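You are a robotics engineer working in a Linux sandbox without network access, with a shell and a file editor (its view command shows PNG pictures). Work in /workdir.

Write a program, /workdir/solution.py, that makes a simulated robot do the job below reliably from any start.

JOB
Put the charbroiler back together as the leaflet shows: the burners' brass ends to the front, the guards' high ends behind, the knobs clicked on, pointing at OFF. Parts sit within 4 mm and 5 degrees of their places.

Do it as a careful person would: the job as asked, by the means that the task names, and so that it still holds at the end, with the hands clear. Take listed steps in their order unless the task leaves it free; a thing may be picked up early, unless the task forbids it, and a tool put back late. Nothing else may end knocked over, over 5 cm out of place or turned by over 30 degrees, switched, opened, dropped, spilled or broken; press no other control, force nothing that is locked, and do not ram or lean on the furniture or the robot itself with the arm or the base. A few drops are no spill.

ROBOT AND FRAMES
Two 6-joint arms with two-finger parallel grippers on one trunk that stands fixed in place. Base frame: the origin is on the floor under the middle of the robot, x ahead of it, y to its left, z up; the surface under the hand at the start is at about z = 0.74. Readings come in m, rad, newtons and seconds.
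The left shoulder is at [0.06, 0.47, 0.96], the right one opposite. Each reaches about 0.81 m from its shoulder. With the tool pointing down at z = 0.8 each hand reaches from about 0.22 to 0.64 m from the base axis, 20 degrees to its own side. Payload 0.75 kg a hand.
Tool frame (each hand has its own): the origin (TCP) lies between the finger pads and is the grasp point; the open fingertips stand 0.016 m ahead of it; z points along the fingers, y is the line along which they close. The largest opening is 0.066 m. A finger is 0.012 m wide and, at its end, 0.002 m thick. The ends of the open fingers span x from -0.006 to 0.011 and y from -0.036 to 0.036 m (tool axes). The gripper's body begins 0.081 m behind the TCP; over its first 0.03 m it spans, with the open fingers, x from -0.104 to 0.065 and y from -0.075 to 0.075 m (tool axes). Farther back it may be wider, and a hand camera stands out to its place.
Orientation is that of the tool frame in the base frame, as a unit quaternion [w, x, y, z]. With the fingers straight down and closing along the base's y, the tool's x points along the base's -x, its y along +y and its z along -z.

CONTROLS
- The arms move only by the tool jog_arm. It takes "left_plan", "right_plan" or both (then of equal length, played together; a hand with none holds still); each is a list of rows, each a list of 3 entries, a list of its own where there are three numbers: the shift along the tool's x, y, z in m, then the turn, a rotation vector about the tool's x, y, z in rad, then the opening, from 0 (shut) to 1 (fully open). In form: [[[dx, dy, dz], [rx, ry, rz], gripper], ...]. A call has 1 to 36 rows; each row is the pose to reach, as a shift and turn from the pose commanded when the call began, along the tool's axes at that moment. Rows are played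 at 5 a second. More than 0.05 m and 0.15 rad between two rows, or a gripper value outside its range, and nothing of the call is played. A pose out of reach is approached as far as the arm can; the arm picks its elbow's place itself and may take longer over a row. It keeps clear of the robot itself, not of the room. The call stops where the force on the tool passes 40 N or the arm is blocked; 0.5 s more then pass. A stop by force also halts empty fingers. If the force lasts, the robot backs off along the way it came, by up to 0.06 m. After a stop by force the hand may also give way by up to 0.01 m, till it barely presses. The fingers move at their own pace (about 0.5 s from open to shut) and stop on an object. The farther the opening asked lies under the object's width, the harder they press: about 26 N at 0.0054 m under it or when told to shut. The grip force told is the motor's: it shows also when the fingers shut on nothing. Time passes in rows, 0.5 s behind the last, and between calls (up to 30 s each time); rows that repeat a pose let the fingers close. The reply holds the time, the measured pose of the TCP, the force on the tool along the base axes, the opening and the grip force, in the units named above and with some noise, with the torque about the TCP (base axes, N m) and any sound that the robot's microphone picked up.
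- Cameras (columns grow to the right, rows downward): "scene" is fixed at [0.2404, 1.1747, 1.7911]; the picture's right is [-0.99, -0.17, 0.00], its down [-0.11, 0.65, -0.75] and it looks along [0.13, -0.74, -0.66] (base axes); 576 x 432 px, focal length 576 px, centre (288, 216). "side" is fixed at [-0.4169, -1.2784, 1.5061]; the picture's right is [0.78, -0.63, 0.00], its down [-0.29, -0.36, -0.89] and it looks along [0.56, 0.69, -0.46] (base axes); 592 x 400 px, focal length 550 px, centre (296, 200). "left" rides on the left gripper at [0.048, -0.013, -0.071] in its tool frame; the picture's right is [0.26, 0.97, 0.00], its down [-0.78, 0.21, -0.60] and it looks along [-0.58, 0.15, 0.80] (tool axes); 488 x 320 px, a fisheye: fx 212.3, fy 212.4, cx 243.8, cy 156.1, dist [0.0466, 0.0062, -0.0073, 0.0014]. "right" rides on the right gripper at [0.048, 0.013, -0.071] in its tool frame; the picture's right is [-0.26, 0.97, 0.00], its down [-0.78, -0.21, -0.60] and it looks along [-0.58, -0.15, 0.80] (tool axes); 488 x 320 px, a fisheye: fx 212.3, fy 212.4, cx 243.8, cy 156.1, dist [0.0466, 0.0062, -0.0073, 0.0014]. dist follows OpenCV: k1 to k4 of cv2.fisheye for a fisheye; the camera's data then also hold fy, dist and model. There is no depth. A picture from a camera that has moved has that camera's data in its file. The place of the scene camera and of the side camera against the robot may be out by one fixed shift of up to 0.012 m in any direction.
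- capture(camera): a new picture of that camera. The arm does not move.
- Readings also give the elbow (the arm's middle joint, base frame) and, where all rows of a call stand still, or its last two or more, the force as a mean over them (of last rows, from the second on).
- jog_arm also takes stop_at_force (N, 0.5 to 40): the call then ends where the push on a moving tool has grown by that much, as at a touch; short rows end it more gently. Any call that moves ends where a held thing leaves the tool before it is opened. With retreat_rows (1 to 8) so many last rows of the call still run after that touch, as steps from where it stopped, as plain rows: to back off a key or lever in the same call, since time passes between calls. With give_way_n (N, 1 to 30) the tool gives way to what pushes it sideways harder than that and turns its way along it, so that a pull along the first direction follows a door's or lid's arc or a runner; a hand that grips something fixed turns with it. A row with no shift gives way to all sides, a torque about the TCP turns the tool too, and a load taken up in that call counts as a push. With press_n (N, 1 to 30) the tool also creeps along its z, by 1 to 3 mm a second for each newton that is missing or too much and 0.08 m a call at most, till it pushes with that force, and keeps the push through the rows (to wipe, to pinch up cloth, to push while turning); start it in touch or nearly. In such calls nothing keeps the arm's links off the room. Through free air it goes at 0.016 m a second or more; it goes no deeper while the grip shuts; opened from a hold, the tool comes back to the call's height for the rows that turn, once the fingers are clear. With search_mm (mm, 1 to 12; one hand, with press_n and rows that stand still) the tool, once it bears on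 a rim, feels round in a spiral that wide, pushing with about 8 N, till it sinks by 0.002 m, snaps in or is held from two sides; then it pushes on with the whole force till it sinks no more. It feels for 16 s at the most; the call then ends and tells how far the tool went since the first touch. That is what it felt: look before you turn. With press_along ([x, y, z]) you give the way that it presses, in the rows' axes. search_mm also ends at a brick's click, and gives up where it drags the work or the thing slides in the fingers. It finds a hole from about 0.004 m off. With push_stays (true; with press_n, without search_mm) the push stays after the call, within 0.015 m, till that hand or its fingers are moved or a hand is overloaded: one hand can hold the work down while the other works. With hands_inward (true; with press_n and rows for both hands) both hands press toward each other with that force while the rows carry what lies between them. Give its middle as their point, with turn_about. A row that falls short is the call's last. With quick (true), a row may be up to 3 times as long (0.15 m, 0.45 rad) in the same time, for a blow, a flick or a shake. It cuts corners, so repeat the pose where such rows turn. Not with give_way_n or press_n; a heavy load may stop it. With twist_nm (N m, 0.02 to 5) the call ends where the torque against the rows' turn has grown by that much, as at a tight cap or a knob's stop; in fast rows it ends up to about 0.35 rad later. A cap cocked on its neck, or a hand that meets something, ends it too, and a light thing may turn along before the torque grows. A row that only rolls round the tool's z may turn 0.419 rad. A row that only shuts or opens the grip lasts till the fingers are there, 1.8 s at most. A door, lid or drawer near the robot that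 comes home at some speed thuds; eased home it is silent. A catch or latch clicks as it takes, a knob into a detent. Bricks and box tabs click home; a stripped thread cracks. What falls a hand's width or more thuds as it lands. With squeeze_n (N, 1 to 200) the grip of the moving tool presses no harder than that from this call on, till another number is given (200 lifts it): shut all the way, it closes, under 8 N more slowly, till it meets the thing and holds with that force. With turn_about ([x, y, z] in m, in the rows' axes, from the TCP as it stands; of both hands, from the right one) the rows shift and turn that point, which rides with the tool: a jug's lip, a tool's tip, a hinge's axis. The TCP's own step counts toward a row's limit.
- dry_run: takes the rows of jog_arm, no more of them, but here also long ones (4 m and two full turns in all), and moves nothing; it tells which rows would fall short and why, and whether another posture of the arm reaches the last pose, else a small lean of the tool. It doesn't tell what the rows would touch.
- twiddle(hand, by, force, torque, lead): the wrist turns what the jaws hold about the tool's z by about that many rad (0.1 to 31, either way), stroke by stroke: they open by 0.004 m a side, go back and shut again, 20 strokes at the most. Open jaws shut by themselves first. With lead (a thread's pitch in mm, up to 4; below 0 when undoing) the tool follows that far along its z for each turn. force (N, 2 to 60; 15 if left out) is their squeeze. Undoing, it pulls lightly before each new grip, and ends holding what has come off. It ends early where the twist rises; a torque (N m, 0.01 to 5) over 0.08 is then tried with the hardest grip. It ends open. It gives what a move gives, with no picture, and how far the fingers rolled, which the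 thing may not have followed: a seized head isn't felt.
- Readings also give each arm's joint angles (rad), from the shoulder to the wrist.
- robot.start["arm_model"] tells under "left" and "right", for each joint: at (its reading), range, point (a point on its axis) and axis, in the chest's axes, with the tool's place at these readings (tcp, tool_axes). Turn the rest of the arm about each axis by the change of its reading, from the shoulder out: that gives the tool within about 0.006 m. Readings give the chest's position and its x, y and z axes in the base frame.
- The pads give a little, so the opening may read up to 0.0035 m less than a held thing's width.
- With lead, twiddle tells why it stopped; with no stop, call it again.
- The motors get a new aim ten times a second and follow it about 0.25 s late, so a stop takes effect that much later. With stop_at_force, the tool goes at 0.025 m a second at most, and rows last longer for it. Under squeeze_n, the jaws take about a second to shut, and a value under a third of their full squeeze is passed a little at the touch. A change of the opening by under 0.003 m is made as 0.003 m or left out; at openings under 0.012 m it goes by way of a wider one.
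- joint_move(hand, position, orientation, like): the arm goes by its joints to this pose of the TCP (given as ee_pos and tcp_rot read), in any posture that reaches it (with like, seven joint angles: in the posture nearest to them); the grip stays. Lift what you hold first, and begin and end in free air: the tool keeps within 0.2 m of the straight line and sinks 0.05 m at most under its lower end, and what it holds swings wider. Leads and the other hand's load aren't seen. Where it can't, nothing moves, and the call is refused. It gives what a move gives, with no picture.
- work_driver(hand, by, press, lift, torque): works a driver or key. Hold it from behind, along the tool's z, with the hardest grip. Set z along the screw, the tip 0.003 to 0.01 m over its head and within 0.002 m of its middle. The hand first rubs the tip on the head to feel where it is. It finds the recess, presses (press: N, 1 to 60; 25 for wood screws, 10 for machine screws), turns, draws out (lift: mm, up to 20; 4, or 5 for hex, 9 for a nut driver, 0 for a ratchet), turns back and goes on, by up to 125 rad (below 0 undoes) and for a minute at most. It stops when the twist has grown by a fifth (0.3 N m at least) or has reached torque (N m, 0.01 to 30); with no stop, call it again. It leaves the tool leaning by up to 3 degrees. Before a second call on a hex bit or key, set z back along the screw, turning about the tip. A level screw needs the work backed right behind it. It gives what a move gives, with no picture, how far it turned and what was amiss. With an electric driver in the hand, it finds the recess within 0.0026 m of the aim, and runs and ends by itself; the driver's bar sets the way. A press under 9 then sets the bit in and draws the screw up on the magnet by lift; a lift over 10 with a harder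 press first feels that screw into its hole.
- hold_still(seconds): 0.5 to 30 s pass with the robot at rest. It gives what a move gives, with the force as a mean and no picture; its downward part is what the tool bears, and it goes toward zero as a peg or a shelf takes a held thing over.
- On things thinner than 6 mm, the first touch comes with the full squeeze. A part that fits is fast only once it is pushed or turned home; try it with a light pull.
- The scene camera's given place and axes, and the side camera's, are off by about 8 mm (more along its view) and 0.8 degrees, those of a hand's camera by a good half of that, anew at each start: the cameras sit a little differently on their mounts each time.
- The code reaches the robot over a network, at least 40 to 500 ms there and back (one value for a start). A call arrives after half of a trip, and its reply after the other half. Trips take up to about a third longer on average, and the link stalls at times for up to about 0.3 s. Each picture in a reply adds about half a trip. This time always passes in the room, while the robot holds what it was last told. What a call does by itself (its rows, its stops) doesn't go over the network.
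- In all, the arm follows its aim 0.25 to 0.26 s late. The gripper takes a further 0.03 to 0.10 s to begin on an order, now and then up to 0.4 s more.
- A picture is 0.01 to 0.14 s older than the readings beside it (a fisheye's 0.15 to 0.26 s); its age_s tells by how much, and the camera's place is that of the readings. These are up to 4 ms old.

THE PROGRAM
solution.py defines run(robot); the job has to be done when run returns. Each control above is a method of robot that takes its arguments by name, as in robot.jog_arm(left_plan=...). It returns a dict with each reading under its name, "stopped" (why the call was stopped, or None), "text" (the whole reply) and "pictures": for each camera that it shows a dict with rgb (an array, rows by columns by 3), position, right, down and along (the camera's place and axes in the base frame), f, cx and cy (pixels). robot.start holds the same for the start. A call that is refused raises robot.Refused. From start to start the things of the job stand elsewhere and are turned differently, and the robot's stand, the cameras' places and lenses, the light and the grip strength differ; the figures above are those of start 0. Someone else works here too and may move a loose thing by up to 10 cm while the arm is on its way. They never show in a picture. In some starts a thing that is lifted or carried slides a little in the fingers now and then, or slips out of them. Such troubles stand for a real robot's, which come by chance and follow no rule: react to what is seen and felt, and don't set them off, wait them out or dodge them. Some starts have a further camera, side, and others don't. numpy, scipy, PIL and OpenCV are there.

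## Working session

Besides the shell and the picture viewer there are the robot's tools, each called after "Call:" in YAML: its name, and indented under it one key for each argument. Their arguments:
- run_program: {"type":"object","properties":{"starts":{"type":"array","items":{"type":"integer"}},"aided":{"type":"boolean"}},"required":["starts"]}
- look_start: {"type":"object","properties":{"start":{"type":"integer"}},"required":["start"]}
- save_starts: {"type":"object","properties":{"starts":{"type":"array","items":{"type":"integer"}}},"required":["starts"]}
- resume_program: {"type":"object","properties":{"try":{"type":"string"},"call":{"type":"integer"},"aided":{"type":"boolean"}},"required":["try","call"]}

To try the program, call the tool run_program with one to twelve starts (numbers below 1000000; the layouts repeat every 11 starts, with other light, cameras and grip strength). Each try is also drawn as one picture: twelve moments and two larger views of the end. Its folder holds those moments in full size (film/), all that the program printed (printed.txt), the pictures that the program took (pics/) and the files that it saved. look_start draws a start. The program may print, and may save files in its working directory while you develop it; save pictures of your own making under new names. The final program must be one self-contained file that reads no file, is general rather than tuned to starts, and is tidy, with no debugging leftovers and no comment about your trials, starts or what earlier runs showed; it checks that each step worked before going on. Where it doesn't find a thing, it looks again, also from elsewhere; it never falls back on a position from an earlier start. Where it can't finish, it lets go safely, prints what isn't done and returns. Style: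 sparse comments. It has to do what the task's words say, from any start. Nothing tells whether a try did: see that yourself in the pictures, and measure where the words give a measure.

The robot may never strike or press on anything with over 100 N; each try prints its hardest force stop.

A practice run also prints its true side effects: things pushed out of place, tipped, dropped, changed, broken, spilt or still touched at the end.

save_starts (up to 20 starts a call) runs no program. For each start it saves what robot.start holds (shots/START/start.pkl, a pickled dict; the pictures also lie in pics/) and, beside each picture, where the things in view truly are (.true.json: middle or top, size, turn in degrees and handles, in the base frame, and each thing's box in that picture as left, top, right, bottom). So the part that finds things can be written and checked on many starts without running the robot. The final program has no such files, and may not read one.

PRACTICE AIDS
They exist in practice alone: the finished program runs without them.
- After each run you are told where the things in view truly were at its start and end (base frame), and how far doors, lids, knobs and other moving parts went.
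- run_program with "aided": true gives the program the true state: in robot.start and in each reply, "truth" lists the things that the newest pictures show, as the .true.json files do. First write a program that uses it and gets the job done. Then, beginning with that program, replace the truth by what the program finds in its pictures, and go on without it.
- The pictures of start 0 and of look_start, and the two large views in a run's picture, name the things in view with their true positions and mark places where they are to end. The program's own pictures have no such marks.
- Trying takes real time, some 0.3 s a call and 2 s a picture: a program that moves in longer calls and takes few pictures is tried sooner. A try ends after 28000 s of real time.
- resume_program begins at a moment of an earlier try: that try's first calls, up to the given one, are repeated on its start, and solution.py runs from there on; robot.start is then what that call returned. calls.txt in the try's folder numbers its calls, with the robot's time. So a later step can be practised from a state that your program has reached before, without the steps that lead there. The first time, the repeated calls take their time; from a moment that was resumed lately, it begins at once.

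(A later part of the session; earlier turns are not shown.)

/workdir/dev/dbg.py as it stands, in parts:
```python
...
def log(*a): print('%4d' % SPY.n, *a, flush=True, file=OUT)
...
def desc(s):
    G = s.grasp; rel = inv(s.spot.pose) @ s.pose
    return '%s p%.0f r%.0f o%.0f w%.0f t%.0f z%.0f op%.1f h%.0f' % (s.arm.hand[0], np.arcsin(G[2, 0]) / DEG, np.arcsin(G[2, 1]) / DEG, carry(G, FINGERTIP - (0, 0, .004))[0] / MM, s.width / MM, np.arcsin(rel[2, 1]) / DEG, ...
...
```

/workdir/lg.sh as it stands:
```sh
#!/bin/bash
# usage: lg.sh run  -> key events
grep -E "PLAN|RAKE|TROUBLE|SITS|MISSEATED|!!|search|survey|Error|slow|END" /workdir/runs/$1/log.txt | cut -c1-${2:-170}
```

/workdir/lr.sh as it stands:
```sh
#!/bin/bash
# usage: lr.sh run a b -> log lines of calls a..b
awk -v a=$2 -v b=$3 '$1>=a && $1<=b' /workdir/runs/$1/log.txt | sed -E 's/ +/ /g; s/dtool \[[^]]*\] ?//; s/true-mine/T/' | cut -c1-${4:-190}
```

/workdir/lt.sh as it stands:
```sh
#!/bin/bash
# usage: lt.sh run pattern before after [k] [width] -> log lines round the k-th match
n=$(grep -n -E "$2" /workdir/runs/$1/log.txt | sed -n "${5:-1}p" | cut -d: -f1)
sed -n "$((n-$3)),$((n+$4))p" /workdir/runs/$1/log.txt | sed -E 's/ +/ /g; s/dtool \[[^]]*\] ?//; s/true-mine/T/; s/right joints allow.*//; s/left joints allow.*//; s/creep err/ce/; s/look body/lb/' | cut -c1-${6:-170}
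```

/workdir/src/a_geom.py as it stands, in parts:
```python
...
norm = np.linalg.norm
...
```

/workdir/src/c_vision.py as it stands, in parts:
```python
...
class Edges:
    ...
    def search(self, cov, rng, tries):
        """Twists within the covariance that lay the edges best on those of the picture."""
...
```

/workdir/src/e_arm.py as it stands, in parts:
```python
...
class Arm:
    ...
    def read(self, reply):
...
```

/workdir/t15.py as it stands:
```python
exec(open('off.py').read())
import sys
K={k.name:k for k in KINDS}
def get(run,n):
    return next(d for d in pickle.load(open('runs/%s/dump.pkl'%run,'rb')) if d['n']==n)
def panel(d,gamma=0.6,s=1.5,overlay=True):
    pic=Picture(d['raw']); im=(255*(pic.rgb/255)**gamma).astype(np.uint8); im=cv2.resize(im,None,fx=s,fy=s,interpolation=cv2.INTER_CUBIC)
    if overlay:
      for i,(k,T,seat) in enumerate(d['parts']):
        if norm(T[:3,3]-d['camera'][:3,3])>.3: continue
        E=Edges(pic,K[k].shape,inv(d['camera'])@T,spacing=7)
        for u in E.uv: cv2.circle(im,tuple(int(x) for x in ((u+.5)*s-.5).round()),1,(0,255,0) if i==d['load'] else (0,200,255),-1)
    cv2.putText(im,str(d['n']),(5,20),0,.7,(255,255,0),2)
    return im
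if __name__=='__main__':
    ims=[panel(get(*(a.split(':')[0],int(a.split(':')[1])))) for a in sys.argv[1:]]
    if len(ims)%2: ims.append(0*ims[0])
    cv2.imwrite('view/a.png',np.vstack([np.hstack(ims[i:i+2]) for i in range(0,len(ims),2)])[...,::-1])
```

View /workdir/view/a.png

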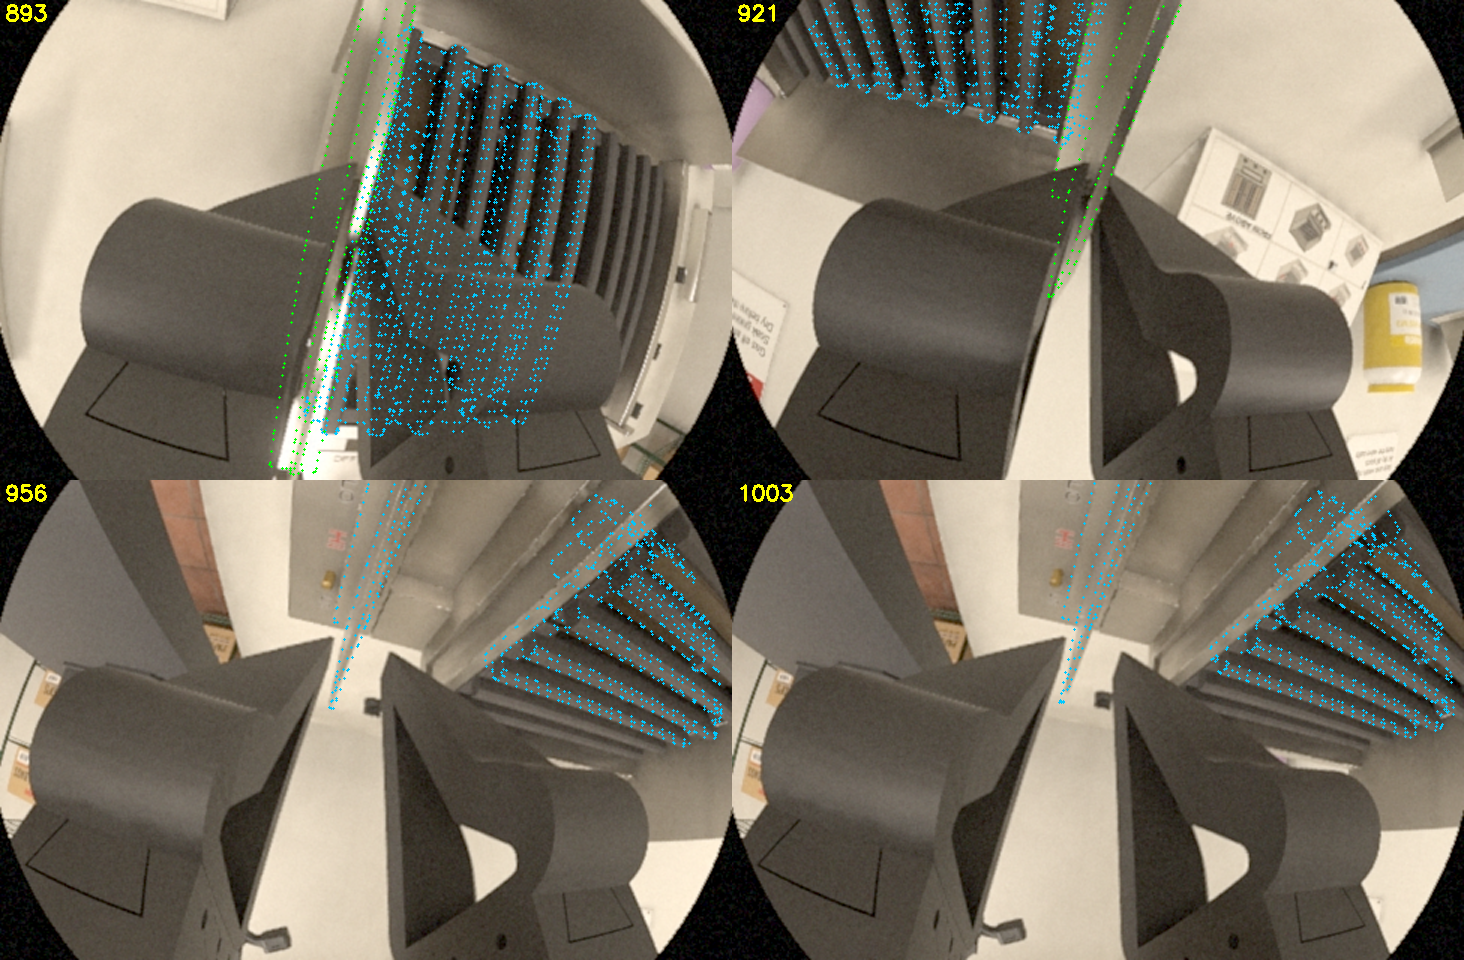

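```bash
cd /workdir && ./lt.sh 029_start40 "slipped out" 9 22 1 200 | grep -v " ce "; echo; ./lt.sh 029_start41 "slipped out" 9 5 1 200| grep -v " ce ";  ./lg.sh 029_start41 200 | awk '$1>440' | sed 's/right joints allow.*//; s/the commanded pose.*//; s/(the readings.*//' | head -50
```

```text
 407 lb n569 s0.64 
 407 measure radiant True n291 s0.69 d [ 0.2 0.3 0. 0. 0. -0. ] T [-2.7 -0.7 0. ] yaw 0.5
 409 lb n451 s0.62 
 409 measure radiant True n283 s0.73 d [-1.5 -0.2 0. 0. 0. 0.3] T [-1.2 -0.5 0. ] yaw 0.3
 413 fingers 0.0 -> 51.8 F30 moved [ 0.4 0.4 -0.2 -0.1 0.1 -0.3]
 414 !! jog_arm stopped in row 4 (right hand): the held thing left the tool; the commanded pose is now the measured one 
 414 TROUBLE a radiant slipped out of the fingers
 420 lb n1080 s0.55 
 424 lb n1430 s0.54 
 426 lb n1542 s0.54 
 428 lb n1259 s0.54 
 430 lb n1029 s0.60 
 430 search 1 found; missing {} [('radiant', array([ 171., -510.]), 'true: none near')]
 430 PLAN radiant [ 171. -510. 740.] cost inf 0.1s seat None 
 430 RAKE radiant None []
 430 PLAN radiant [ 171. -510. 740.] cost inf 0.1s seat None 
 430 PLAN radiant [ 171. -510. 740.] cost inf 0.1s seat None 
 430 TROUBLE no radiant can be taken
 430 PLAN radiant [ 171. -510. 740.] cost inf 0.1s seat None 
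 430 RAKE radiant None []
 430 PLAN radiant [ 171. -510. 740.] cost inf 0.1s seat None 
 430 PLAN radiant [ 171. -510. 740.] cost inf 0.1s seat None 
 430 TROUBLE no radiant can be taken
 430 PLAN radiant [ 171. -510. 740.] cost inf 0.1s seat None 
 430 RAKE radiant None []
 430 PLAN radiant [ 171. -510. 740.] cost inf 0.1s seat None 
 430 PLAN radiant [ 171. -510. 740.] cost inf 0.1s seat None 
 430 TROUBLE no radiant can be taken

 405 lb n562 s0.59 | load s0.32/12 d[ 3.3 -0.3 2.9 0.3 -6.5 0. ] | x-5.7 y-5.4,-3.4 z-7.1,11.9 T [14.9 -2.9 1.4] yaw -0.5
 409 lb n545 s0.60 | load s0.37/12 d[-2.6 0.6 2.1 -0.6 -1.4 -0.1] | x-9.9 y-3.7,-0.4 z-4.6,10.1 T [18.9 -2.3 1. ] yaw -0.8
 410 !! jog_arm stopped in row 10 (right hand): the held thing left the tool; the commanded pose is now the measured one 
 410 TROUBLE a grate slipped out of the fingers
 415 lb n1299 s0.52 
 417 lb n1127 s0.52 
 422 lb n1185 s0.60 
 424 lb n723 s0.58 
 492 search 0 found; missing {'grate': 1} []
 492 PLAN grate [ 408. -301.  740.] cost 3.0 0.5s seat 0 r p40 r0 o-1 w10 t0 z0 op5.0 h50 | r p40 r0 o-1 w10 t0 z0 op5.0 h50
 506 PLAN grate [ 409. -301.  791.] cost 0.0 0.1s seat 0 r p39 r0 o0 w10 t0 z0 op5.0 h50
 545 !! jog_arm stopped in row 3 (right hand): the force on the tool passed its limit at 40 N 
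 545 TROUBLE the right arm met something
 546 PLAN grate [555. -86. 916.] cost 4.0 0.2s seat 0 r p46 r-0 o2 w10 t0 z0 op5.0 h50
 562 !! jog_arm stopped in row 3 (right hand): the force on the tool passed its limit at 40 N 
 562 TROUBLE the right arm met something
 563 PLAN grate [552. -83. 921.] cost 8.1 0.1s seat 0 r p53 r0 o2 w10 t0 z0 op2.5 h50
 570 !! jog_arm stopped in row 5 (right hand): the force on the tool passed its limit at 40 N 
 570 TROUBLE the right arm met something
 571 PLAN grate [560. -89. 928.] cost inf 0.7s seat None 
 571 PLAN grate [560. -89. 928.] cost inf 0.1s seat None 
 571 PLAN grate [560. -89. 928.] cost inf 0.8s seat None 
 571 PLAN grate [560. -89. 928.] cost inf 0.1s seat None 
 573 !! jog_arm None right hand out of reach, approached as far as the arm can: row 1 (row 1: the arm can't take that pose from this posture; short by 0.0 m and 0.07 rad) / 
 573 TROUBLE the right arm fell short
 574 PLAN grate [564. -88. 899.] cost 4.5 0.2s seat 0 r p-40 r0 o-1 w10 t6 z0 op5.0 h50 | r p-40 r0 o-1 w10 t0 z0 op5.0 h50
 576 !! joint_move stopped (right hand): the force on the tool passed its limit at 40 N 
 578 TROUBLE a grate is not where it was seen
 595 search 0 found; missing {'grate': 2} []
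 595 search heaps [('grate', array([550., -92., 860.]), False, 'true-mine [-0.1  1.4 -0.4] yaw -0.2')]
 661 search 0 found; missing {'grate': 1} []
 661 PLAN grate [550. -92. 860.] cost 4.1 0.3s seat 0 r p40 r0 o-1 w10 t0 z0 op5.0 h50 | r p40 r0 o-1 w10 t0 z0 op5.0 h50
 663 !! jog_arm stopped in row 33 (right hand): the force on the tool passed its limit at 40 N 
 663 TROUBLE the right arm met something
 664 PLAN grate [550. -92. 860.] cost 4.3 0.2s seat 0 r p-40 r0 o-1 w10 t0 z0 op5.0 h50 | r p-40 r0 o-1 w10 t0 z0 op5.0 h50
 667 !! jog_arm stopped in row 11 (right hand): the force on the tool passed its limit at 40 N 
 667 TROUBLE the right arm met something
 668 PLAN grate [550. -92. 860.] cost 7.1 0.4s seat 0 r p40 r0 o-1 w10 t0 z0 op5.0 h50 | r p40 r0 o-1 w10 t0 z0 op5.0 h50
 671 !! jog_arm stopped in row 12 (right hand): the force on the tool passed its limit at 40 N 
 671 TROUBLE the right arm met something
 672 PLAN grate [550. -92. 860.] cost 7.3 0.4s seat 0 r p-40 r0 o-1 w10 t0 z0 op5.0 h50 | r p-40 r0 o-1 w10 t0 z0 op5.0 h50
 675 !! jog_arm stopped in row 29 (right hand): the force on the tool passed its limit at 61 N 
 677 END sim 1629 s cpu 284 s
```

```bash
cd /workdir && ./lt.sh 029_start43 "slipped out" 7 5 1 200| grep -v " ce "; echo;  ./lt.sh 029_start43 "slipped out" 24 3 2 200| grep -v " ce "; ls runs/029_start43/film | head -30
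```

```text
 453 lb n307 s0.70 
 453 measure grate True n482 s0.57 d [ 0.3 0.1 0. 0. 0. -0.2] T [-0.1 0.1 0.7] yaw 0.6
 457 fingers 0.0 -> 11.5 F32 moved [-0.2 -0.4 0.1 0. -0. 0. ]
 458 !! jog_arm stopped in row 8 (left hand): the held thing left the tool; the commanded pose is now the measured one 
 458 TROUBLE a grate slipped out of the fingers
 463 lb n1075 s0.59 
 465 lb n880 s0.58 
 467 lb n752 s0.52 
 471 lb n1111 s0.67 

 758 lb n213 s0.70 | load s0.50/3 d[ 0. -0.1 0. 0. -0. -0. ] | x-11.1 y-0.4,-0.7 z37.8,37.3 T [ -2.1 0.4 -14.5] yaw 0.1
 761 lb n250 s0.72 | load s0.41/12 d[-0. 0. 0. -0. 0. -0.] | x-6.0 y-4.4,-8.2 z30.8,38.2 T [ -1.9 0.6 -14.4] yaw -0.1
 764 lb n272 s0.68 | load s0.30/12 d[ 0. 0.1 0. -0. -0. -0. ] | x-6.7 y-5.6,-8.9 z30.7,38.3 T [ -2.2 1.4 -14.4] yaw -1.2
 772 lb n229 s0.68 | load s0.59/12 d[ 0. 0.4 0. -0.1 -13. 0. ] | x17.2 y-1.1,-8.2 z-8.5,58.0 T [ -5.1 0.6 -11.3] yaw 1.7
 777 lb n203 s0.66 | load s0.19/12 d[0. 0. 0. 0. 0. 0.] | x3.7 y-2.0,-6.9 z3.6,31.3 T [ -0.5 1.4 -13.2] yaw 1.1
 782 lb n256 s0.60 | load s0.12/12 d[0. 0. 0. 0. 0. 0.] | x3.0 y-3.0,-7.9 z4.9,32.6 T [ 0.1 2.1 -13.5] yaw 1.1
 787 lb n267 s0.57 | load s0.11/12 d[0. 0. 0. 0. 0. 0.] | x3.1 y-3.4,-7.6 z4.0,32.8 T [ 0.2 2.2 -13.1] yaw 1.0
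 791 lb n221 s0.68 | load s0.46/3 d[-0. -0.3 0. 0.1 -4. 0. ] | x10.2 y-0.3,-4.2 z-12.8,40.7 T [ -3.1 0.9 -12.1] yaw 0.9
 791 TROUBLE a guard caught on its wall
 792 PLAN guard [ 519. -178. 923.] cost 1.3 0.1s seat None r p-0 r-0 o16 w2 t0 z0 op7.0 h50
 793 !! jog_arm stopped in row 18 (right hand): the held thing left the tool; the commanded pose is now the measured one 
 793 TROUBLE a guard slipped out of the fingers
 799 lb n766 s0.57 
 803 lb n763 s0.69 
 805 lb n604 s0.55 
00_0s.png
01_53s.png
02_141s.png
03_260s.png
04_409s.png
05_644s.png
06_970s.png
07_1200s.png
08_1479s.png
09_1938s.png
10_2387s.png
11_2936s.png
```

```bash
cd /workdir && cat > t41.py <<'EOF'
import glob,re,numpy as np
num=lambda s: np.array([float(x) for x in re.findall(r'-?\d+\.?\d*',s)])
tot={}
for f in sorted(glob.glob('runs/02[3-9]_*/log.txt')+glob.glob('runs/0[3-9]*/log.txt')):
    L=open(f).read().split('\n'); kind=None; since=9; prevT=np.zeros(3); desc=''
    for i,l in enumerate(L):
        if ' PLAN ' in l: kind=l.split()[2]; since=min(since,1) if since<=1 else since; desc=l.split('seat')[1][:40]
        if 'fingers 0.0' in l: since=0; prevT=np.zeros(3); tot[kind]=tot.get(kind,0)+1
        if 'left the tool' in l and 'RAKE' not in ''.join(L[max(i-9,0):i]): print(f[5:-8],l[:5],kind,'OUT',re.search(r'row \d+',l).group(0),'since',since, 'prev', L[i-1][:22])
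        m=re.search(r'load s([\d.]+)/(\d+) d\[(.*?)\]',l)
        if m:
            d=num(m.group(3)); t=re.search(r'true-mine \[(.*?)\]',l); T=num(t.group(1)) if t else prevT
            if since<2 and (np.linalg.norm(d[:3])>4 or abs(d[4])>5 or np.linalg.norm(T-prevT)>5): print(f[5:-8],l[:5],kind,'look',since,'s',m.group(1),d[[0,2,4]],'T',T,desc[:22])
            since+=1; prevT=T
print(tot)
EOF
python3 t41.py
```

```text
023_start14  114  guard look 0 s 0.63 [ 0.   6.1 -0. ] T [-0.8 -1.6 -6.5]  0 r p-16 r0 o14 w2 t0
023_start14  182  trough look 1 s 0.55 [-0.6  0.5  9.5] T [1.2 0.3 0.2]  0 r p-21 r-0 o53 w2 t
023_start20  192  knob look 1 s 0.61 [ 3.  -1.1 -5.7] T [ 3.  -0.6 -1.7]  0 r p15 r-1 o-0 w11 t
024_start22  241  radiant look 1 s 0.89 [-2.2  4.5  0.1] T [-2.   0.3 -1.1]  0 l p24 r1 o1 w52 t0 
024_start22  473  grate look 1 s 0.56 [1.  4.8 0.3] T [ 0.1  0.9 -0.6]  0 r p-8 r-0 o-0 w10 t
024_start22  542  grate OUT row 14 since 1 prev  541 PLAN grate [ 278.
024_start24   63  burner look 0 s 0.56 [1.4 0.1 0.6] T [ 7.9 -5.3  0.1]  1 l p-31 r14 o-11 w24
024_start24   66  burner look 1 s 0.45 [ 0.1  0.  -0.2] T [ 3.3 17.1 -0.9]  1 l p-31 r16 o-10 w24
025_start23  460  grate look 0 s 0.48 [ 2.3 -4.2  0.9] T [ 0.5 -1.6 -3.9]  0 r p8 r0 o-0 w10 t11
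025_start24  812  grate look 0 s 0.54 [  0.5   2.7 -14. ] T [-29.1   0.6  -8.2]  4 r p40 r0 o13 w10 t0
025_start24  815  grate look 1 s 0.39 [ 2.1 -1.5 26.2] T [-26.    1.5  12.8]  4 r p54 r0 o15 w10 t0
025_start24  816  grate OUT row 25 since 2 prev  815 PLAN grate [553. 
025_start27  114  burner look 0 s 0.59 [4.4 0.4 0.8] T [0.4 0.6 0.6]  0 l p-21 r-26 o-12 w2
025_start28  747  grate look 0 s 0.56 [ -2.2   6.7 -13.1] T [-3.9  0.2 -0.3]  4 r p40 r0 o-25 w10 t
025_start28  748  grate OUT row 18 since 1 prev  747 PLAN grate [ 619.
026_start29  263  radiant OUT row 8 since 0 prev  262 fingers 0.0 -> 51
026_start29  538  grate look 1 s 0.53 [1.2 5.1 0.2] T [ 0.6 -0.3  0.2]  0 r p-16 r0 o0 w10 t0
026_start34  507  grate look 1 s 0.60 [0.2 5.  0.2] T [ 0.4  0.5 -1.2]  1 r p-8 r-0 o-0 w41 t
026_start34  532  grate look 1 s 0.52 [ 2.4  3.4 -0.3] T [ 0.2 -1.6  0.1]  1 l p-40 r0 o-1 w10 t
026_start34  646  grate OUT row 9 since 0 prev  645   creep err [-1. 
027_start38  522  grate look 1 s 0.48 [-6.2  1.2 -0.5] T [11.1 -0.6 -2.2]  2 r p40 r0 o0 w41 t0 
027_start38  678  grate look 1 s 0.51 [-3.6  5.4 -0.4] T [-1.   1.  -1.2]  4 l p32 r0 o-0 w41 t0
027_start38  717  guard OUT row 9 since 0 prev  716   creep err [-1.8
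027_start38  814  guard look 1 s 0.61 [-0.   0.1 -0. ] T [ 0.6 -0.7 -5.3]  1 l p-8 r0 o13 w2 t-6
028_start37  664  guard look 0 s 0.60 [ 8.  0. -0.] T [-5.6 -1.8 -4.4]  1 l p40 r0 o16 w2 t-1
028_start37  666  guard look 1 s 0.51 [0. 6. 0.] T [-9.8  0.5 -0.2]  None l p40 r0 o10 w2 
028_start37  688  guard look 0 s 0.58 [0. 0. 4.] T [-6.9  0.1 -0.2]  0 r p-16 r0 o14 w2 t0
029_start35  967  guard look 0 s 0.52 [-0. -0.  4.] T [-7.8  0.6  0.2]  1 l p-32 r0 o15 w2 t0
029_start35  989  guard look 0 s 0.45 [-0. -0.  4.] T [-14.3   0.2  -0.6]  1 l p-32 r0 o15 w2 t0
029_start40  414  radiant OUT row 4 since 0 prev  413 fingers 0.0 -> 51
029_start41  216  radiant look 1 s 0.68 [5.1 4.3 0.5] T [-4.6 -1.1 -1. ]  1 l p-32 r-0 o1 w52 t
029_start41  410  grate OUT row 10 since 8 prev  409 look body n545 s0
029_start42  387  grate look 1 s 0.55 [-0.3  4.7  0.5] T [ 0.8 -0.  -1.4]  1 r p8 r0 o0 w41 t0 z
029_start43  377  grate look 0 s 0.59 [ 1.  -4.3  0.9] T [ 0.7 -0.6 -2.7]  0 r p-16 r0 o0 w10 t1
029_start43  458  grate OUT row 8 since 0 prev  457 fingers 0.0 -> 11
029_start43  756  guard look 0 s 0.40 [ 0.  0. -0.] T [ -2.8  -1.1 -14.7]  0 r p-16 r0 o14 w2 t0
029_start43  793  guard OUT row 18 since 9 prev  792 PLAN guard [ 519.
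029_start45  128  burner look 0 s 0.26 [ 2.5  0.9 12.6] T [0. 0. 0.]  1 l p-24 r-7 o-1 w24 
029_start45  130  burner look 1 s 0.22 [0. 0. 0.] T [-47.3  -0.4  -2.9]  1 l p-36 r-9 o-3 w24 
029_start45  760  trough look 0 s 0.45 [ 3.6 -2.4 -0.4] T [0.9 0.1 1.2]  0 r p-8 r0 o-54 w2 t-
{'guard': 60, 'trough': 10, 'knob': 32, 'burner': 141, 'radiant': 125, 'grate': 197}
```

```bash
cd /workdir && ./lt.sh 029_start41 "slipped out" 75 0 1 170| grep -v " ce " | grep -v "^ *[0-9]* lb n[0-9]* s[0-9.]* $" | head -40
```

```text
 318 measure radiant True n162 s0.91 d [-0.2 -1. 0.9 0.3 0.2 0.1] T [-1.5 -1.9 -0.9] yaw -0.1
 318 SITS radiant [-0.2 -1. 0. 0. 0. 0.1] T [-1.4 -1.9 -0. ] yaw -0.1
 318 RAKE radiant (array([-109., -12., 0.]), 0.056, False) [30, 24, 18, 12, 9]
 322 measure radiant True n175 s0.79 d [-0.5 0.7 0. 0. 0. 0. ] T [ 1.4 -0.3 -0.4] yaw -0.3
 328 measure radiant True n295 s0.69 d [0. 1.6 0. 0. 0. 0.3] T [ 1.5 -0.7 -0.4] yaw -0.6
 328 PLAN radiant [584. 330. 740.] cost 2.2 0.4s seat 2 l p-40 r0 o2 w52 t0 z0 op6.9 h50 | l p-40 r0 o2 w52 t7 z3 op6.9 h45
 331 measure radiant True n158 s0.71 d [-0.1 0.3 0. 0. 0. -0.1] T [ 1.7 -1. -0.4] yaw -0.5
 333 measure radiant True n170 s0.74 d [0.3 0.1 0. 0. 0. 0.1] T [ 1.4 -1. -0.4] yaw -0.6
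 337 fingers 0.0 -> 51.6 F29 moved [-0.2 0.4 -0.1 -0.1 -0.1 0.2]
 340 lb n189 s0.77 | load s0.72/3 d[-0.5 -0.1 -0.2 0.2 0.3 0. ] T [ 2.2 -1.2 -0.5] yaw -0.3
 340 PLAN radiant [583. 331. 790.] cost 1.2 0.2s seat 2 l p-40 r0 o2 w52 t7 z3 op6.9 h45
 343 lb n186 s0.54 | load s0.65/3 d[ 0.1 -0. -0.1 -0. 0.1 -0. ] | x2.3 y0.1,1.8 z43.1,45.4 T [ 0.2 -0.8 -0.4] yaw 0.6
 346 lb n190 s0.55 | load s0.68/3 d[ 0.2 0. -0.2 -0. -0.1 -0. ] | x4.5 y-0.1,0.2 z39.7,48.1 T [ 0.3 -0.9 -0.1] yaw -0.1
 350 lb n285 s0.54 | load s0.74/3 d[-0. -0. -0. 0. -0.1 0. ] | x-2.0 y-2.2,-1.8 z18.4,19.6 T [ 0.4 -1.1 -0.1] yaw -0.1
 355 lb n313 s0.58 | load s0.79/3 d[ 0.1 -0. -0. 0. 0. 0. ] | x-0.1 y0.4,0.9 z11.2,13.2 T [ 0.5 -0.4 1.7] yaw -0.1
 357 lb n337 s0.57 | load s0.80/3 d[ 0.3 0. -0.2 0. 0. -0. ] | x0.0 y-0.2,0.7 z8.8,11.0 T [-0.6 -1.1 0. ] yaw -0.2
 359 lb n381 s0.59 | load s0.84/3 d[ 0.1 0. -0.1 -0. -0.1 0. ] | x-0.9 y0.8,0.5 z1.2,2.2 T [ 0.3 -1.5 -0.9] yaw 0.1
 365 measure radiant True n157 s0.66 d [ 0.1 -1.6 0.9 -0.4 0.1 -0.2] T [-1.8 -1. -0.9] yaw 0.2
 365 SITS radiant [ 0.1 -1.6 0. 0. 0. -0.2] T [-1.8 -0.9 -0. ] yaw 0.2
 365 PLAN grate [ 275. -293. 740.] cost 4.2 0.6s seat 0 r p-40 r0 o1 w10 t11 z0 op5.0 h50 | r p-40 r0 o1 w10 t0 z0 op5.0 h50
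 369 measure grate True n478 s0.67 d [ 0.6 -0.1 0. 0. 0. -0. ] T [1.2 0.1 0.2] yaw -0.1
 371 measure grate True n421 s0.62 d [-0.2 -0.1 0. 0. 0. 0.2] T [1.4 0.2 0.2] yaw -0.3
 375 fingers 0.0 -> 13.0 F29 moved [ 0.1 -0.3 0.3 -0.3 -0.3 0.6]
 378 lb n0 s0.00 | load s0.53/12 d[-0.4 -0.7 -0.9 -0.1 0.7 0. ] T [ 1.1 -0.2 0.6] yaw -0.1
 378 PLAN grate [ 273. -292. 792.] cost 0.0 0.1s seat 0 r p-41 r-0 o0 w10 t0 z0 op5.0 h50
 381 lb n568 s0.60 | load s0.40/12 d[ 0.4 0.6 -0.1 -0.1 -0.4 0.1] | x2.8 y1.1,1.6 z43.1,44.2 T [-1.4 -1.2 0.1] yaw -0.1
 386 lb n538 s0.60 | load s0.38/12 d[ 1.2 -0.2 -0.3 -0.2 10.3 -0.1] | x10.0 y-4.9,-4.1 z-2.8,41.2 T [-2.6 -1.5 -0.3] yaw -0.2
 391 lb n544 s0.61 | load s0.57/3 d[ 0.2 0.3 0.1 0.4 3.2 -0. ] | x9.1 y-5.8,-6.8 z-3.8,43.7 T [-1.5 -1.6 -1. ] yaw -0.8
 396 lb n545 s0.62 | load s0.58/3 d[ 0.3 -0. 0.3 -0.3 0.3 0.1] | x7.8 y-6.8,-5.5 z-4.3,43.8 T [-0.1 -1.8 -0.8] yaw -0.3
 401 lb n559 s0.59 | load s0.58/3 d[ 1.2 -0.1 0.5 0.2 0.5 -0.1] | x5.7 y-5.9,-4.2 z-5.1,44.3 T [ 2. -1.9 0.4] yaw -0.4
 405 lb n562 s0.59 | load s0.32/12 d[ 3.3 -0.3 2.9 0.3 -6.5 0. ] | x-5.7 y-5.4,-3.4 z-7.1,11.9 T [14.9 -2.9 1.4] yaw -0.5
 409 lb n545 s0.60 | load s0.37/12 d[-2.6 0.6 2.1 -0.6 -1.4 -0.1] | x-9.9 y-3.7,-0.4 z-4.6,10.1 T [18.9 -2.3 1. ] yaw -0.8
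 410 !! jog_arm stopped in row 10 (right hand): the held thing left the tool; the commanded pose is now the measured one 
 410 TROUBLE a grate slipped out of the fingers
```

```bash
cd /workdir && ./lr.sh 029_start41 381 392 150 | sed 's/look body/lb/; s/creep err/ce/'; echo; ./lr.sh 029_start35 678 777 150 | sed 's/look body/lb/; s/creep err/ce/; s/load s//' | head -75
```

```text
 381 lb n568 s0.60 | load s0.40/12 d[ 0.4 0.6 -0.1 -0.1 -0.4 0.1] | x2.8 y1.1,1.6 z43.1,44.2 T [-1.4 -1.2 0.1] yaw -0.1
 385 ce [-1.7 2.2 -1.2] [-0.2 0.1 0.1]
 386 lb n538 s0.60 | load s0.38/12 d[ 1.2 -0.2 -0.3 -0.2 10.3 -0.1] | x10.0 y-4.9,-4.1 z-2.8,41.2 T [-2.6 -1.5 -0.3] yaw -0.2
 390 ce [-3.8 3.7 -1.2] [-0.2 0.2 0.1]
 391 lb n544 s0.61 | load s0.57/3 d[ 0.2 0.3 0.1 0.4 3.2 -0. ] | x9.1 y-5.8,-6.8 z-3.8,43.7 T [-1.5 -1.6 -1. ] yaw -0.8

 678 lb n0 s0.00 | 0.60/3 d[ 1. -0.2 -0.5 0.2 -0.3 0.1] T [ 0.8 -0.5 -0.3] yaw 0.1
 678 PLAN grate [ 473. -392. 791.] cost 2.0 0.1s seat 4 r p40 r0 o1 w10 t0 z0 op5.0 h26
 681 lb n258 s0.63 | 0.60/3 d[ 0.4 -0. -0.2 0.2 -0.3 -0. ] | x0.9 y1.9,1.4 z21.1,25.0 T [ 0.7 0.6 -1.3] yaw 0.2
 684 ce [-0.1 0.4 -4.1] [-1. -0. -0.1]
 685 lb n211 s0.67 | 0.59/3 d[-0.1 0. 0. 0. 0.1 -0. ] | x4.3 y-0.3,-0.4 z17.4,16.6 T [ 1.1 0.8 -1.2] yaw 0.1
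 686 ce [ 1.4 -2.4 1.1] [-0.1 0. -0.7]
 687 ce [-2. 3.6 2.8] [ 0.3 -0.2 0.1]
 688 ce [0.1 2.7 5.9] [ 0.3 -0.2 -0.1]
 689 lb n149 s0.72 | 0.64/3 d[-0.2 -0. 0.1 -0. -2.7 0.1] | x-2.4 y-1.9,-2.3 z3.1,14.0 T [ 0.4 1.1 -0.8] yaw 0.2
 690 ce [-0.4 6.5 6.9] [-0.4 -0.1 -0.3]
 691 ce [-0.1 -0.3 7. ] [ 0.1 -1. -0.2]
 692 ce [0.1 3.3 6.8] [ 0.1 -1.3 -0.1]
 693 lb n143 s0.72 | 0.66/3 d[-0.2 -0.1 0.1 0.1 -3.3 -0. ] | x-2.4 y-1.8,-2.3 z1.0,13.6 T [ 0.4 1.2 -0.5] yaw 0.2
 695 ce [-0. -0.3 -2.2] [-2.4 0.3 -0.2]
 696 lb n185 s0.70 | 0.64/3 d[ 0.1 0. -0.1 -0.3 -0.3 -0. ] | x3.6 y1.7,-1.0 z8.4,28.7 T [ 0.7 1.4 -0.8] yaw -0.3
 697 ce [1.6 1.3 0.8] [-1.5 -0.6 -0.5]
 698 ce [-3.1 3.4 0.3] [-0.4 -0.2 0.1]
 699 ce [-0.7 2.6 7.7] [ 0.3 -0.7 -0.1]
 700 lb n163 s0.63 | 0.66/3 d[ 0.1 -0. -0. 0.4 0.7 -0. ] | x-2.5 y-2.5,-1.1 z0.9,14.2 T [ 0.6 0.9 -0.8] yaw -0.3
 701 ce [-1. 6.3 8.3] [ 0.8 -0.8 0.5]
 702 ce [-1.2 1.4 8.2] [ 0.5 -0. -0.3]
 703 ce [-1.1 4.9 8.2] [ 0.4 -0.4 0.1]
 704 lb n141 s0.72 | 0.66/3 d[-0.1 0. -0. -0.4 0.2 0.1] | x-2.4 y-3.0,-4.1 z0.7,14.5 T [ 0.5 0.7 -0.9] yaw 0.3
 708 ce [1.3 2. 0.3] [-2.8 0.1 -0.1]
 709 lb n227 s0.68 | 0.60/3 d[-0. 0. -0. -0.1 0.1 -0.1] | x2.4 y-1.2,-2.4 z13.6,28.6 T [ 0.7 0.6 -1.3] yaw 0.4
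 710 ce [-0.4 0.6 -3.3] [-3. 0.6 -0.6]
 711 lb n173 s0.72 | 0.61/3 d[ 0. 0. -0. -0. 0. 0.] | x4.3 y1.2,-2.3 z9.2,26.5 T [ 0.9 0.3 -1.1] yaw -0.1
 711 ce [-0.3 0.5 -3.2] [-2.9 0.6 -0.6]
 712 lb n172 s0.71 | 0.62/3 d[ 0. 0. -0. 0. 0. 0.] | x4.5 y1.2,-2.2 z8.9,26.4 T [ 0.8 0.3 -0.9] yaw -0.1
 712 ce [-0.5 0.5 -3.5] [-3. 0.7 -0.6]
 713 lb n174 s0.70 | 0.62/3 d[-0.1 -0. 0. 0. 0. -0. ] | x4.6 y1.3,-2.1 z8.6,26.1 T [ 0.6 0.2 -1.5] yaw -0.1
 714 ce [0.7 0.6 0.3] [-2.4 -0.3 -0.7]
 715 ce [-2.9 2.8 0.2] [-1.1 -0.2 -0.2]
 716 ce [-0.6 2.1 7.2] [-0.2 -0.3 -0.1]
 717 lb n143 s0.69 | 0.64/3 d[ 0.1 -0.1 -0.1 0.2 0. 0. ] | x-2.7 y-1.6,-1.3 z0.9,14.3 T [ 0.7 0.6 -0.8] yaw -0.0
 718 ce [-0.9 5.9 8.3] [ 0.3 -0.6 0.2]
 719 ce [-0.8 -0.9 8.2] [ 0.5 -0.4 0.2]
 720 ce [-0.8 2.8 8.1] [ 0.4 -0.3 -0. ]
 721 lb n149 s0.67 | 0.66/3 d[-0.1 0. 0. 0.2 0.1 -0. ] | x-2.5 y-1.6,-1.2 z1.2,14.4 T [ 0.5 0.5 -1. ] yaw -0.0
 721 TROUBLE a grate keeps catching at an end
 722 ce [-1.6 1.2 -3. ] [-2.3 0.9 -0. ]
 722 PLAN grate [571. -31. 905.] cost 5.8 0.1s seat 4 r p46 r0 o1 w10 t0 z0 op5.0 h26
 724 lb n234 s0.68 | 0.66/3 d[-0.1 -0. -0. 0. 0.6 0. ] | x-5.4 y-4.8,-4.7 z13.6,14.5 T [ 0.9 0. -1.3] yaw 0.0
 728 ce [-1.4 -1.1 -8. ] [-4.7 0.9 -0.7]
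 729 lb n109 s0.71 | 0.64/3 d[-0.4 -0. 0.1 -0.3 -1.9 0. ] | x6.1 y3.4,-1.2 z6.9,17.9 T [ 0.9 0.1 -0.6] yaw 0.1
 733 ce [-2. 0.8 -6.3] [-5.3 1.3 -0.9]
 734 lb n106 s0.74 | 0.63/3 d[-0. 0. -0. 0.1 -0.2 -0. ] | x5.9 y0.9,-2.5 z12.3,17.5 T [ 0.8 1.1 -1.1] yaw -0.1
 736 ce [-0.3 -0.1 -6.9] [-5.1 0.6 -1. ]
 737 lb n121 s0.66 | 0.64/3 d[-0.5 -0. -0.2 0.2 -1.1 -0. ] | x5.0 y1.5,-2.4 z10.3,17.1 T [-0.2 0.6 -0.9] yaw -0.0
 741 ce [-0. 0.3 -4.6] [-5.2 0.3 -1.1]
 742 lb n145 s0.65 | 0.63/3 d[-0.1 -0. -0.2 0. -0.1 0. ] | x4.4 y2.4,-2.9 z15.0,18.3 T [ 0.2 0.5 -0.8] yaw 0.3
 743 ce [-0.1 2.1 3. ] [-4.3 -0.2 -0.9]
 744 ce [-3.2 4.6 -0.1] [-1.6 0.6 -0.5]
 745 ce [-0.7 3.5 5.7] [-1.1 -0.8 -0.5]
 746 lb n160 s0.74 | 0.65/3 d[-0.6 0.1 -1.1 0.3 -2.5 0.1] | x-0.6 y-1.3,-3.3 z2.2,12.5 T [-1.5 0.7 -0.6] yaw 0.5
 747 ce [-2.6 6.9 7.9] [-0.3 -0.9 -0.3]
 748 ce [-2.3 1.8 7.7] [ 0.5 -0.6 0.1]
 749 ce [-2.2 5.3 7.9] [ 0.6 -0.7 0.2]
 750 lb n208 s0.65 | 0.66/3 d[-0.4 -0.1 -0.3 -0.3 -0.6 -0. ] | x-0.5 y-4.3,-4.3 z0.7,13.9 T [-1.4 0.4 -0.5] yaw 0.1
 754 ce [-0.4 -0. -5.2] [-2.7 1. -0.5]
 755 lb n172 s0.67 | 0.65/3 d[ 0.4 0. 0.5 -0.1 0.8 -0.1] | x3.3 y1.7,-1.4 z7.5,24.1 T [-1.1 0.6 -1. ] yaw -0.2
 759 ce [ 0.2 0. -4.8] [-3.6 0.3 -0.6]
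 760 lb n177 s0.70 | 0.65/3 d[ 0.1 -0. 0.3 -0. 0. -0. ] | x3.4 y1.9,-1.9 z9.2,23.0 T [-1.3 0.9 -0.3] yaw -0.1
 764 ce [ 0.6 1. -5.5] [-3.3 0.5 -0.6]
 765 lb n171 s0.68 | 0.65/3 d[ 0.1 0. 0.1 0. -0.1 -0. ] | x3.6 y0.4,-2.7 z8.0,23.1 T [-0.4 1. -0.8] yaw -0.2
 769 ce [-0.1 0.3 -4.6] [-3.4 1. -0.8]
 770 lb n173 s0.67 | 0.64/3 d[-0.2 0. -0.2 -0. 0. 0. ] | x4.4 y2.0,-2.3 z8.3,25.0 T [-1.2 0. -0.9] yaw 0.1
 771 ce [1.1 0.9 2. ] [-2.4 -0.2 -1. ]
 772 ce [-4.4 4. -0. ] [-0.7 0.6 -0.4]
 773 ce [-2.1 2.9 7.5] [-0.3 -0.3 -0.3]
 774 lb n165 s0.70 | 0.67/3 d[-0.4 0. -0.8 0.2 -0.3 0.1] | x-0.4 y-1.4,-2.3 z1.0,14.0 T [-1.6 1. -0.7] yaw 0.3
 775 ce [-2.7 6.6 8. ] [ 0.2 -0.7 0. ]
 776 !! jog_arm stopped in row 5 (right hand): the force on the tool passed its limit at 40 N (the readings are from after the stop); the commanded po
 776 TROUBLE the right arm met something
 777 ce [ -2.8 0.4 -14.6] [-3.4 1.7 -0.4]
```

```bash
cd /workdir && cat t26.py | tail -8; python3 t26.py 029_start35:685 029_start35:700 029_start35:717 029_start35:750; ./lr.sh 029_start35 800 865 150 | sed 's/look body/lb/; s/creep err/ce/; s/load s//' | tail -22; ./lt.sh 029_start42 "keeps catching" 16 22 1 150 | sed 's/load s//'
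```

```text
exec(open('t15.py').read().split("if __name__")[0])
ims=[panel(get(*(a.split(':')[0],int(a.split(':')[1]))),gamma=1.0,s=1.5,overlay=False) for a in sys.argv[1:]]
cv2.imwrite('view/a.png',np.vstack([np.hstack(ims[i:i+2]) for i in range(0,len(ims),2)])[...,::-1])
 835 ce [-7. 8.8 4.5] [-0.2 0.2 0.7]
 836 lb n237 s0.64 | 0.52/3 d[ 0.6 0.3 -0.7 -0.8 -1.7 0.5] | x4.4 y-6.8,-7.6 z-10.8,20.4 T [ 5.5 0.5 -1. ] yaw -0.8
 840 ce [ 1. -1.3 -7.1] [-4.4 0.1 -0.8]
 841 lb n235 s0.68 | 0.64/3 d[-4. -0.5 -3. 1.6 2.3 -0.3] | x7.2 y0.1,1.4 z2.2,23.3 T [ 1.2 0.2 -0.9] yaw 0.8
 845 ce [-0.4 2.6 -2.6] [-2. -0.3 -0.1]
 846 lb n278 s0.71 | 0.62/3 d[-1. 0.1 -0.8 -0.3 -1.1 -0.2] | x6.1 y-1.7,-3.4 z5.9,29.8 T [ 0.4 1.2 -0. ] yaw 0.5
 849 ce [ 0.7 0.3 -2.6] [-2.3 0.1 -0.4]
 850 lb n271 s0.66 | 0.64/3 d[-0.5 -0. -0.7 -0.1 0.2 -0. ] | x4.0 y1.3,-1.9 z6.6,31.1 T [-0.4 0.9 -1. ] yaw 0.8
 850 ce [ 0. 0.3 -2.3] [-2.3 0.1 -0.5]
 851 lb n280 s0.65 | 0.64/3 d[ 0.5 0. 0.6 0.1 -0.3 0. ] | x3.4 y1.4,-1.7 z5.7,31.6 T [ 0.3 0.8 -0.8] yaw 0.8
 852 ce [0.2 1.6 1.3] [-1.4 -0.6 0.2]
 853 ce [-4.7 3.5 -0.9] [0.8 0.2 0.1]
 854 ce [-2.1 2.7 2.3] [ 0.5 -0.6 0.1]
 855 lb n252 s0.64 | 0.67/3 d[ 0. -0.1 -0. 0.3 4.4 0.3] | x-2.8 y-2.0,-1.2 z-0.6,3.9 T [ 0.4 0.6 -0.9] yaw -0.1
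 859 ce [ 1. 0.3 -1. ] [0.3 0.2 0. ]
 860 ce [0.9 0.3 2. ] [0.2 0.2 0.1]
 862 ce [ 2.9 -4. -4.5] [0.5 0.2 0. ]
 863 ce [-1.2 1. 3.5] [ 0.6 -0.4 -0.2]
 865 lb n449 s0.66 
 865 measure grate True n815 s0.56 d [-1. -0.1 1.5 0.1 -0.4 -0.1] T [-0.5 0.3 -0.8] yaw 0.1
 865 SITS grate [-1. -0.1 0. 0. 0. -0.1] T [-0.6 0.3 0.7] yaw 0.1
 865 PLAN guard [488. 618. 740.] cost 1.2 0.1s seat 1 l p32 r0 o15 w2 t0 z0 op7.0 h50 | l p32 r0 o15 w2 t-6 z1 op7.0 h39
 631 ce [-0.6 -0.3 -4.1] [3.4 0.8 0.3]
 632 lb n142 s0.56 | 0.47/3 d[ 0.2 -0. -0.1 0.2 -0.5 0.1] | x4.9 y-0.3,1.0 z8.6,24.6 T [-2.6 0.2 -0.8] yaw -0.3
 636 ce [-0.3 0.5 -3.3] [3.5 0.7 0.5]
 637 lb n155 s0.59 | 0.47/3 d[ 0. -0.1 -0.1 0. -0.3 0.1] | x4.4 y-1.8,0.9 z11.0,25.3 T [-2.2 -0. -1.4] yaw 0.4
 640 ce [-0.4 -0.2 -5.1] [3.4 0.6 0.4]
 641 lb n152 s0.58 | 0.48/3 d[-0.1 0. 0.3 0. -0.3 0. ] | x4.0 y-0.8,1.3 z9.7,21.9 T [-1.9 0.3 -1. ] yaw -0.5
 643 ce [-0.3 -0.5 -5.7] [3.4 0.5 0.4]
 644 lb n151 s0.57 | 0.48/3 d[ 0. 0. -0. -0. -0. -0.] | x4.3 y-0.8,1.6 z9.4,21.3 T [-2.2 0.1 -0.6] yaw 0.4
 645 ce [ 1.2 -1.2 1.4] [ 2.4 -0.4 0.6]
 646 ce [-5.6 -5.8 0.6] [ 0.8 -0. 0.3]
 647 ce [-3.6 -5.1 7.7] [-0. -0.1 0.3]
 648 lb n127 s0.55 | 0.50/3 d[-0.4 0.2 0.7 0.1 0.2 0.1] | x-0.7 y3.6,4.1 z2.0,12.2 T [-1.4 0.4 -0.4] yaw -0.1
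 649 ce [-2.7 -8.1 7.6] [-0.1 -0.6 -0.1]
 650 ce [-2.7 -1.3 7.6] [-0.2 -0.5 -0.1]
 651 ce [-2.7 -4.8 7.5] [-0.2 -0.5 -0.1]
 652 lb n127 s0.59 | 0.47/3 d[ 0.2 -0. -0.5 -0.2 0.5 -0.1] | x-0.1 y3.6,4.0 z1.9,12.8 T [-1.9 0.4 -0.6] yaw -0.1
 652 TROUBLE a grate keeps catching at an end
 653 ce [-0.9 -1.7 -0.5] [3. 1. 0.9]
 653 PLAN grate [521. 28. 907.] cost 4.6 0.1s seat 4 l p-45 r-0 o-2 w41 t0 z0 op5.0 h26
 655 lb n174 s0.51 | 0.51/3 d[ 0.3 -0.2 -0.5 -0.1 0.2 -0.1] | x-5.4 y9.8,10.0 z29.3,29.8 T [-2.1 0.2 -1.8] yaw -0.0
 659 ce [-0.4 -0.1 -4.1] [ 3.8 -0.1 1. ]
 660 lb n170 s0.62 | 0.49/3 d[ 0.2 0. -0.4 0.1 0. -0. ] | x5.0 y-1.7,2.2 z17.4,17.0 T [-2.6 0.3 -1.4] yaw 0.1
 664 ce [ 0. -0.6 -2.8] [ 3.6 -0.2 0.6]
 665 lb n180 s0.58 | 0.52/3 d[-0.1 -0. 0.2 -0.1 -0.1 0. ] | x3.8 y-0.6,1.9 z19.1,17.8 T [-2.4 -0.2 -0.7] yaw 0.4
 665 ce [ 0.2 -0.7 -2.6] [ 3.7 -0.3 0.6]
 666 lb n174 s0.60 | 0.53/3 d[ 0. 0. -0. -0.1 -0. 0. ] | x3.8 y-0.6,1.9 z19.3,17.9 T [-2.4 -0.2 -0.8] yaw 0.4
 666 ce [ 0.2 -0.6 -2.5] [ 3.8 -0.3 0.6]
 667 lb n177 s0.58 | 0.54/3 d[ 0.1 0. -0. 0.1 -0.1 -0. ] | x3.6 y-0.4,1.8 z19.5,17.7 T [-2.2 -0.2 -0.8] yaw 0.5
 668 ce [0.6 0.1 2.4] [ 2.4 -0.3 0.6]
 669 ce [-5.7 -3.7 -2.6] [0.2 0.8 0.2]
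 670 ce [-3.5 -2.4 -0.3] [ 0. 0.1 -0. ]
 671 lb n148 s0.71 | 0.49/3 d[-0.1 0.2 0.6 0.4 -0.1 0.1] | x-0.2 y1.6,0.2 z1.5,1.5 T [-1.3 0.3 -0.8] yaw 0.3
 675 ce [ 0.6 -0.4 -0.8] [-0.1 -0.1 -0.1]
 676 ce [ 0.7 -0.2 1.5] [-0.2 -0.2 0. ]
 678 ce [-1.3 2.4 -4.7] [0.3 0.4 0.1]
 679 ce [-1.1 1.9 -4.9] [ 0.5 0.8 -0.1]
 681 lb n292 s0.59 
 681 measure grate True n549 s0.50 d [-0.2 0.3 1.2 0.3 0. -0. ] T [-1.3 1. -0.5] yaw 0.0
 681 SITS grate [-0.2 0.3 0. 0. 0. -0. ] T [-1.3 0.9 0.7] yaw 0.0
```

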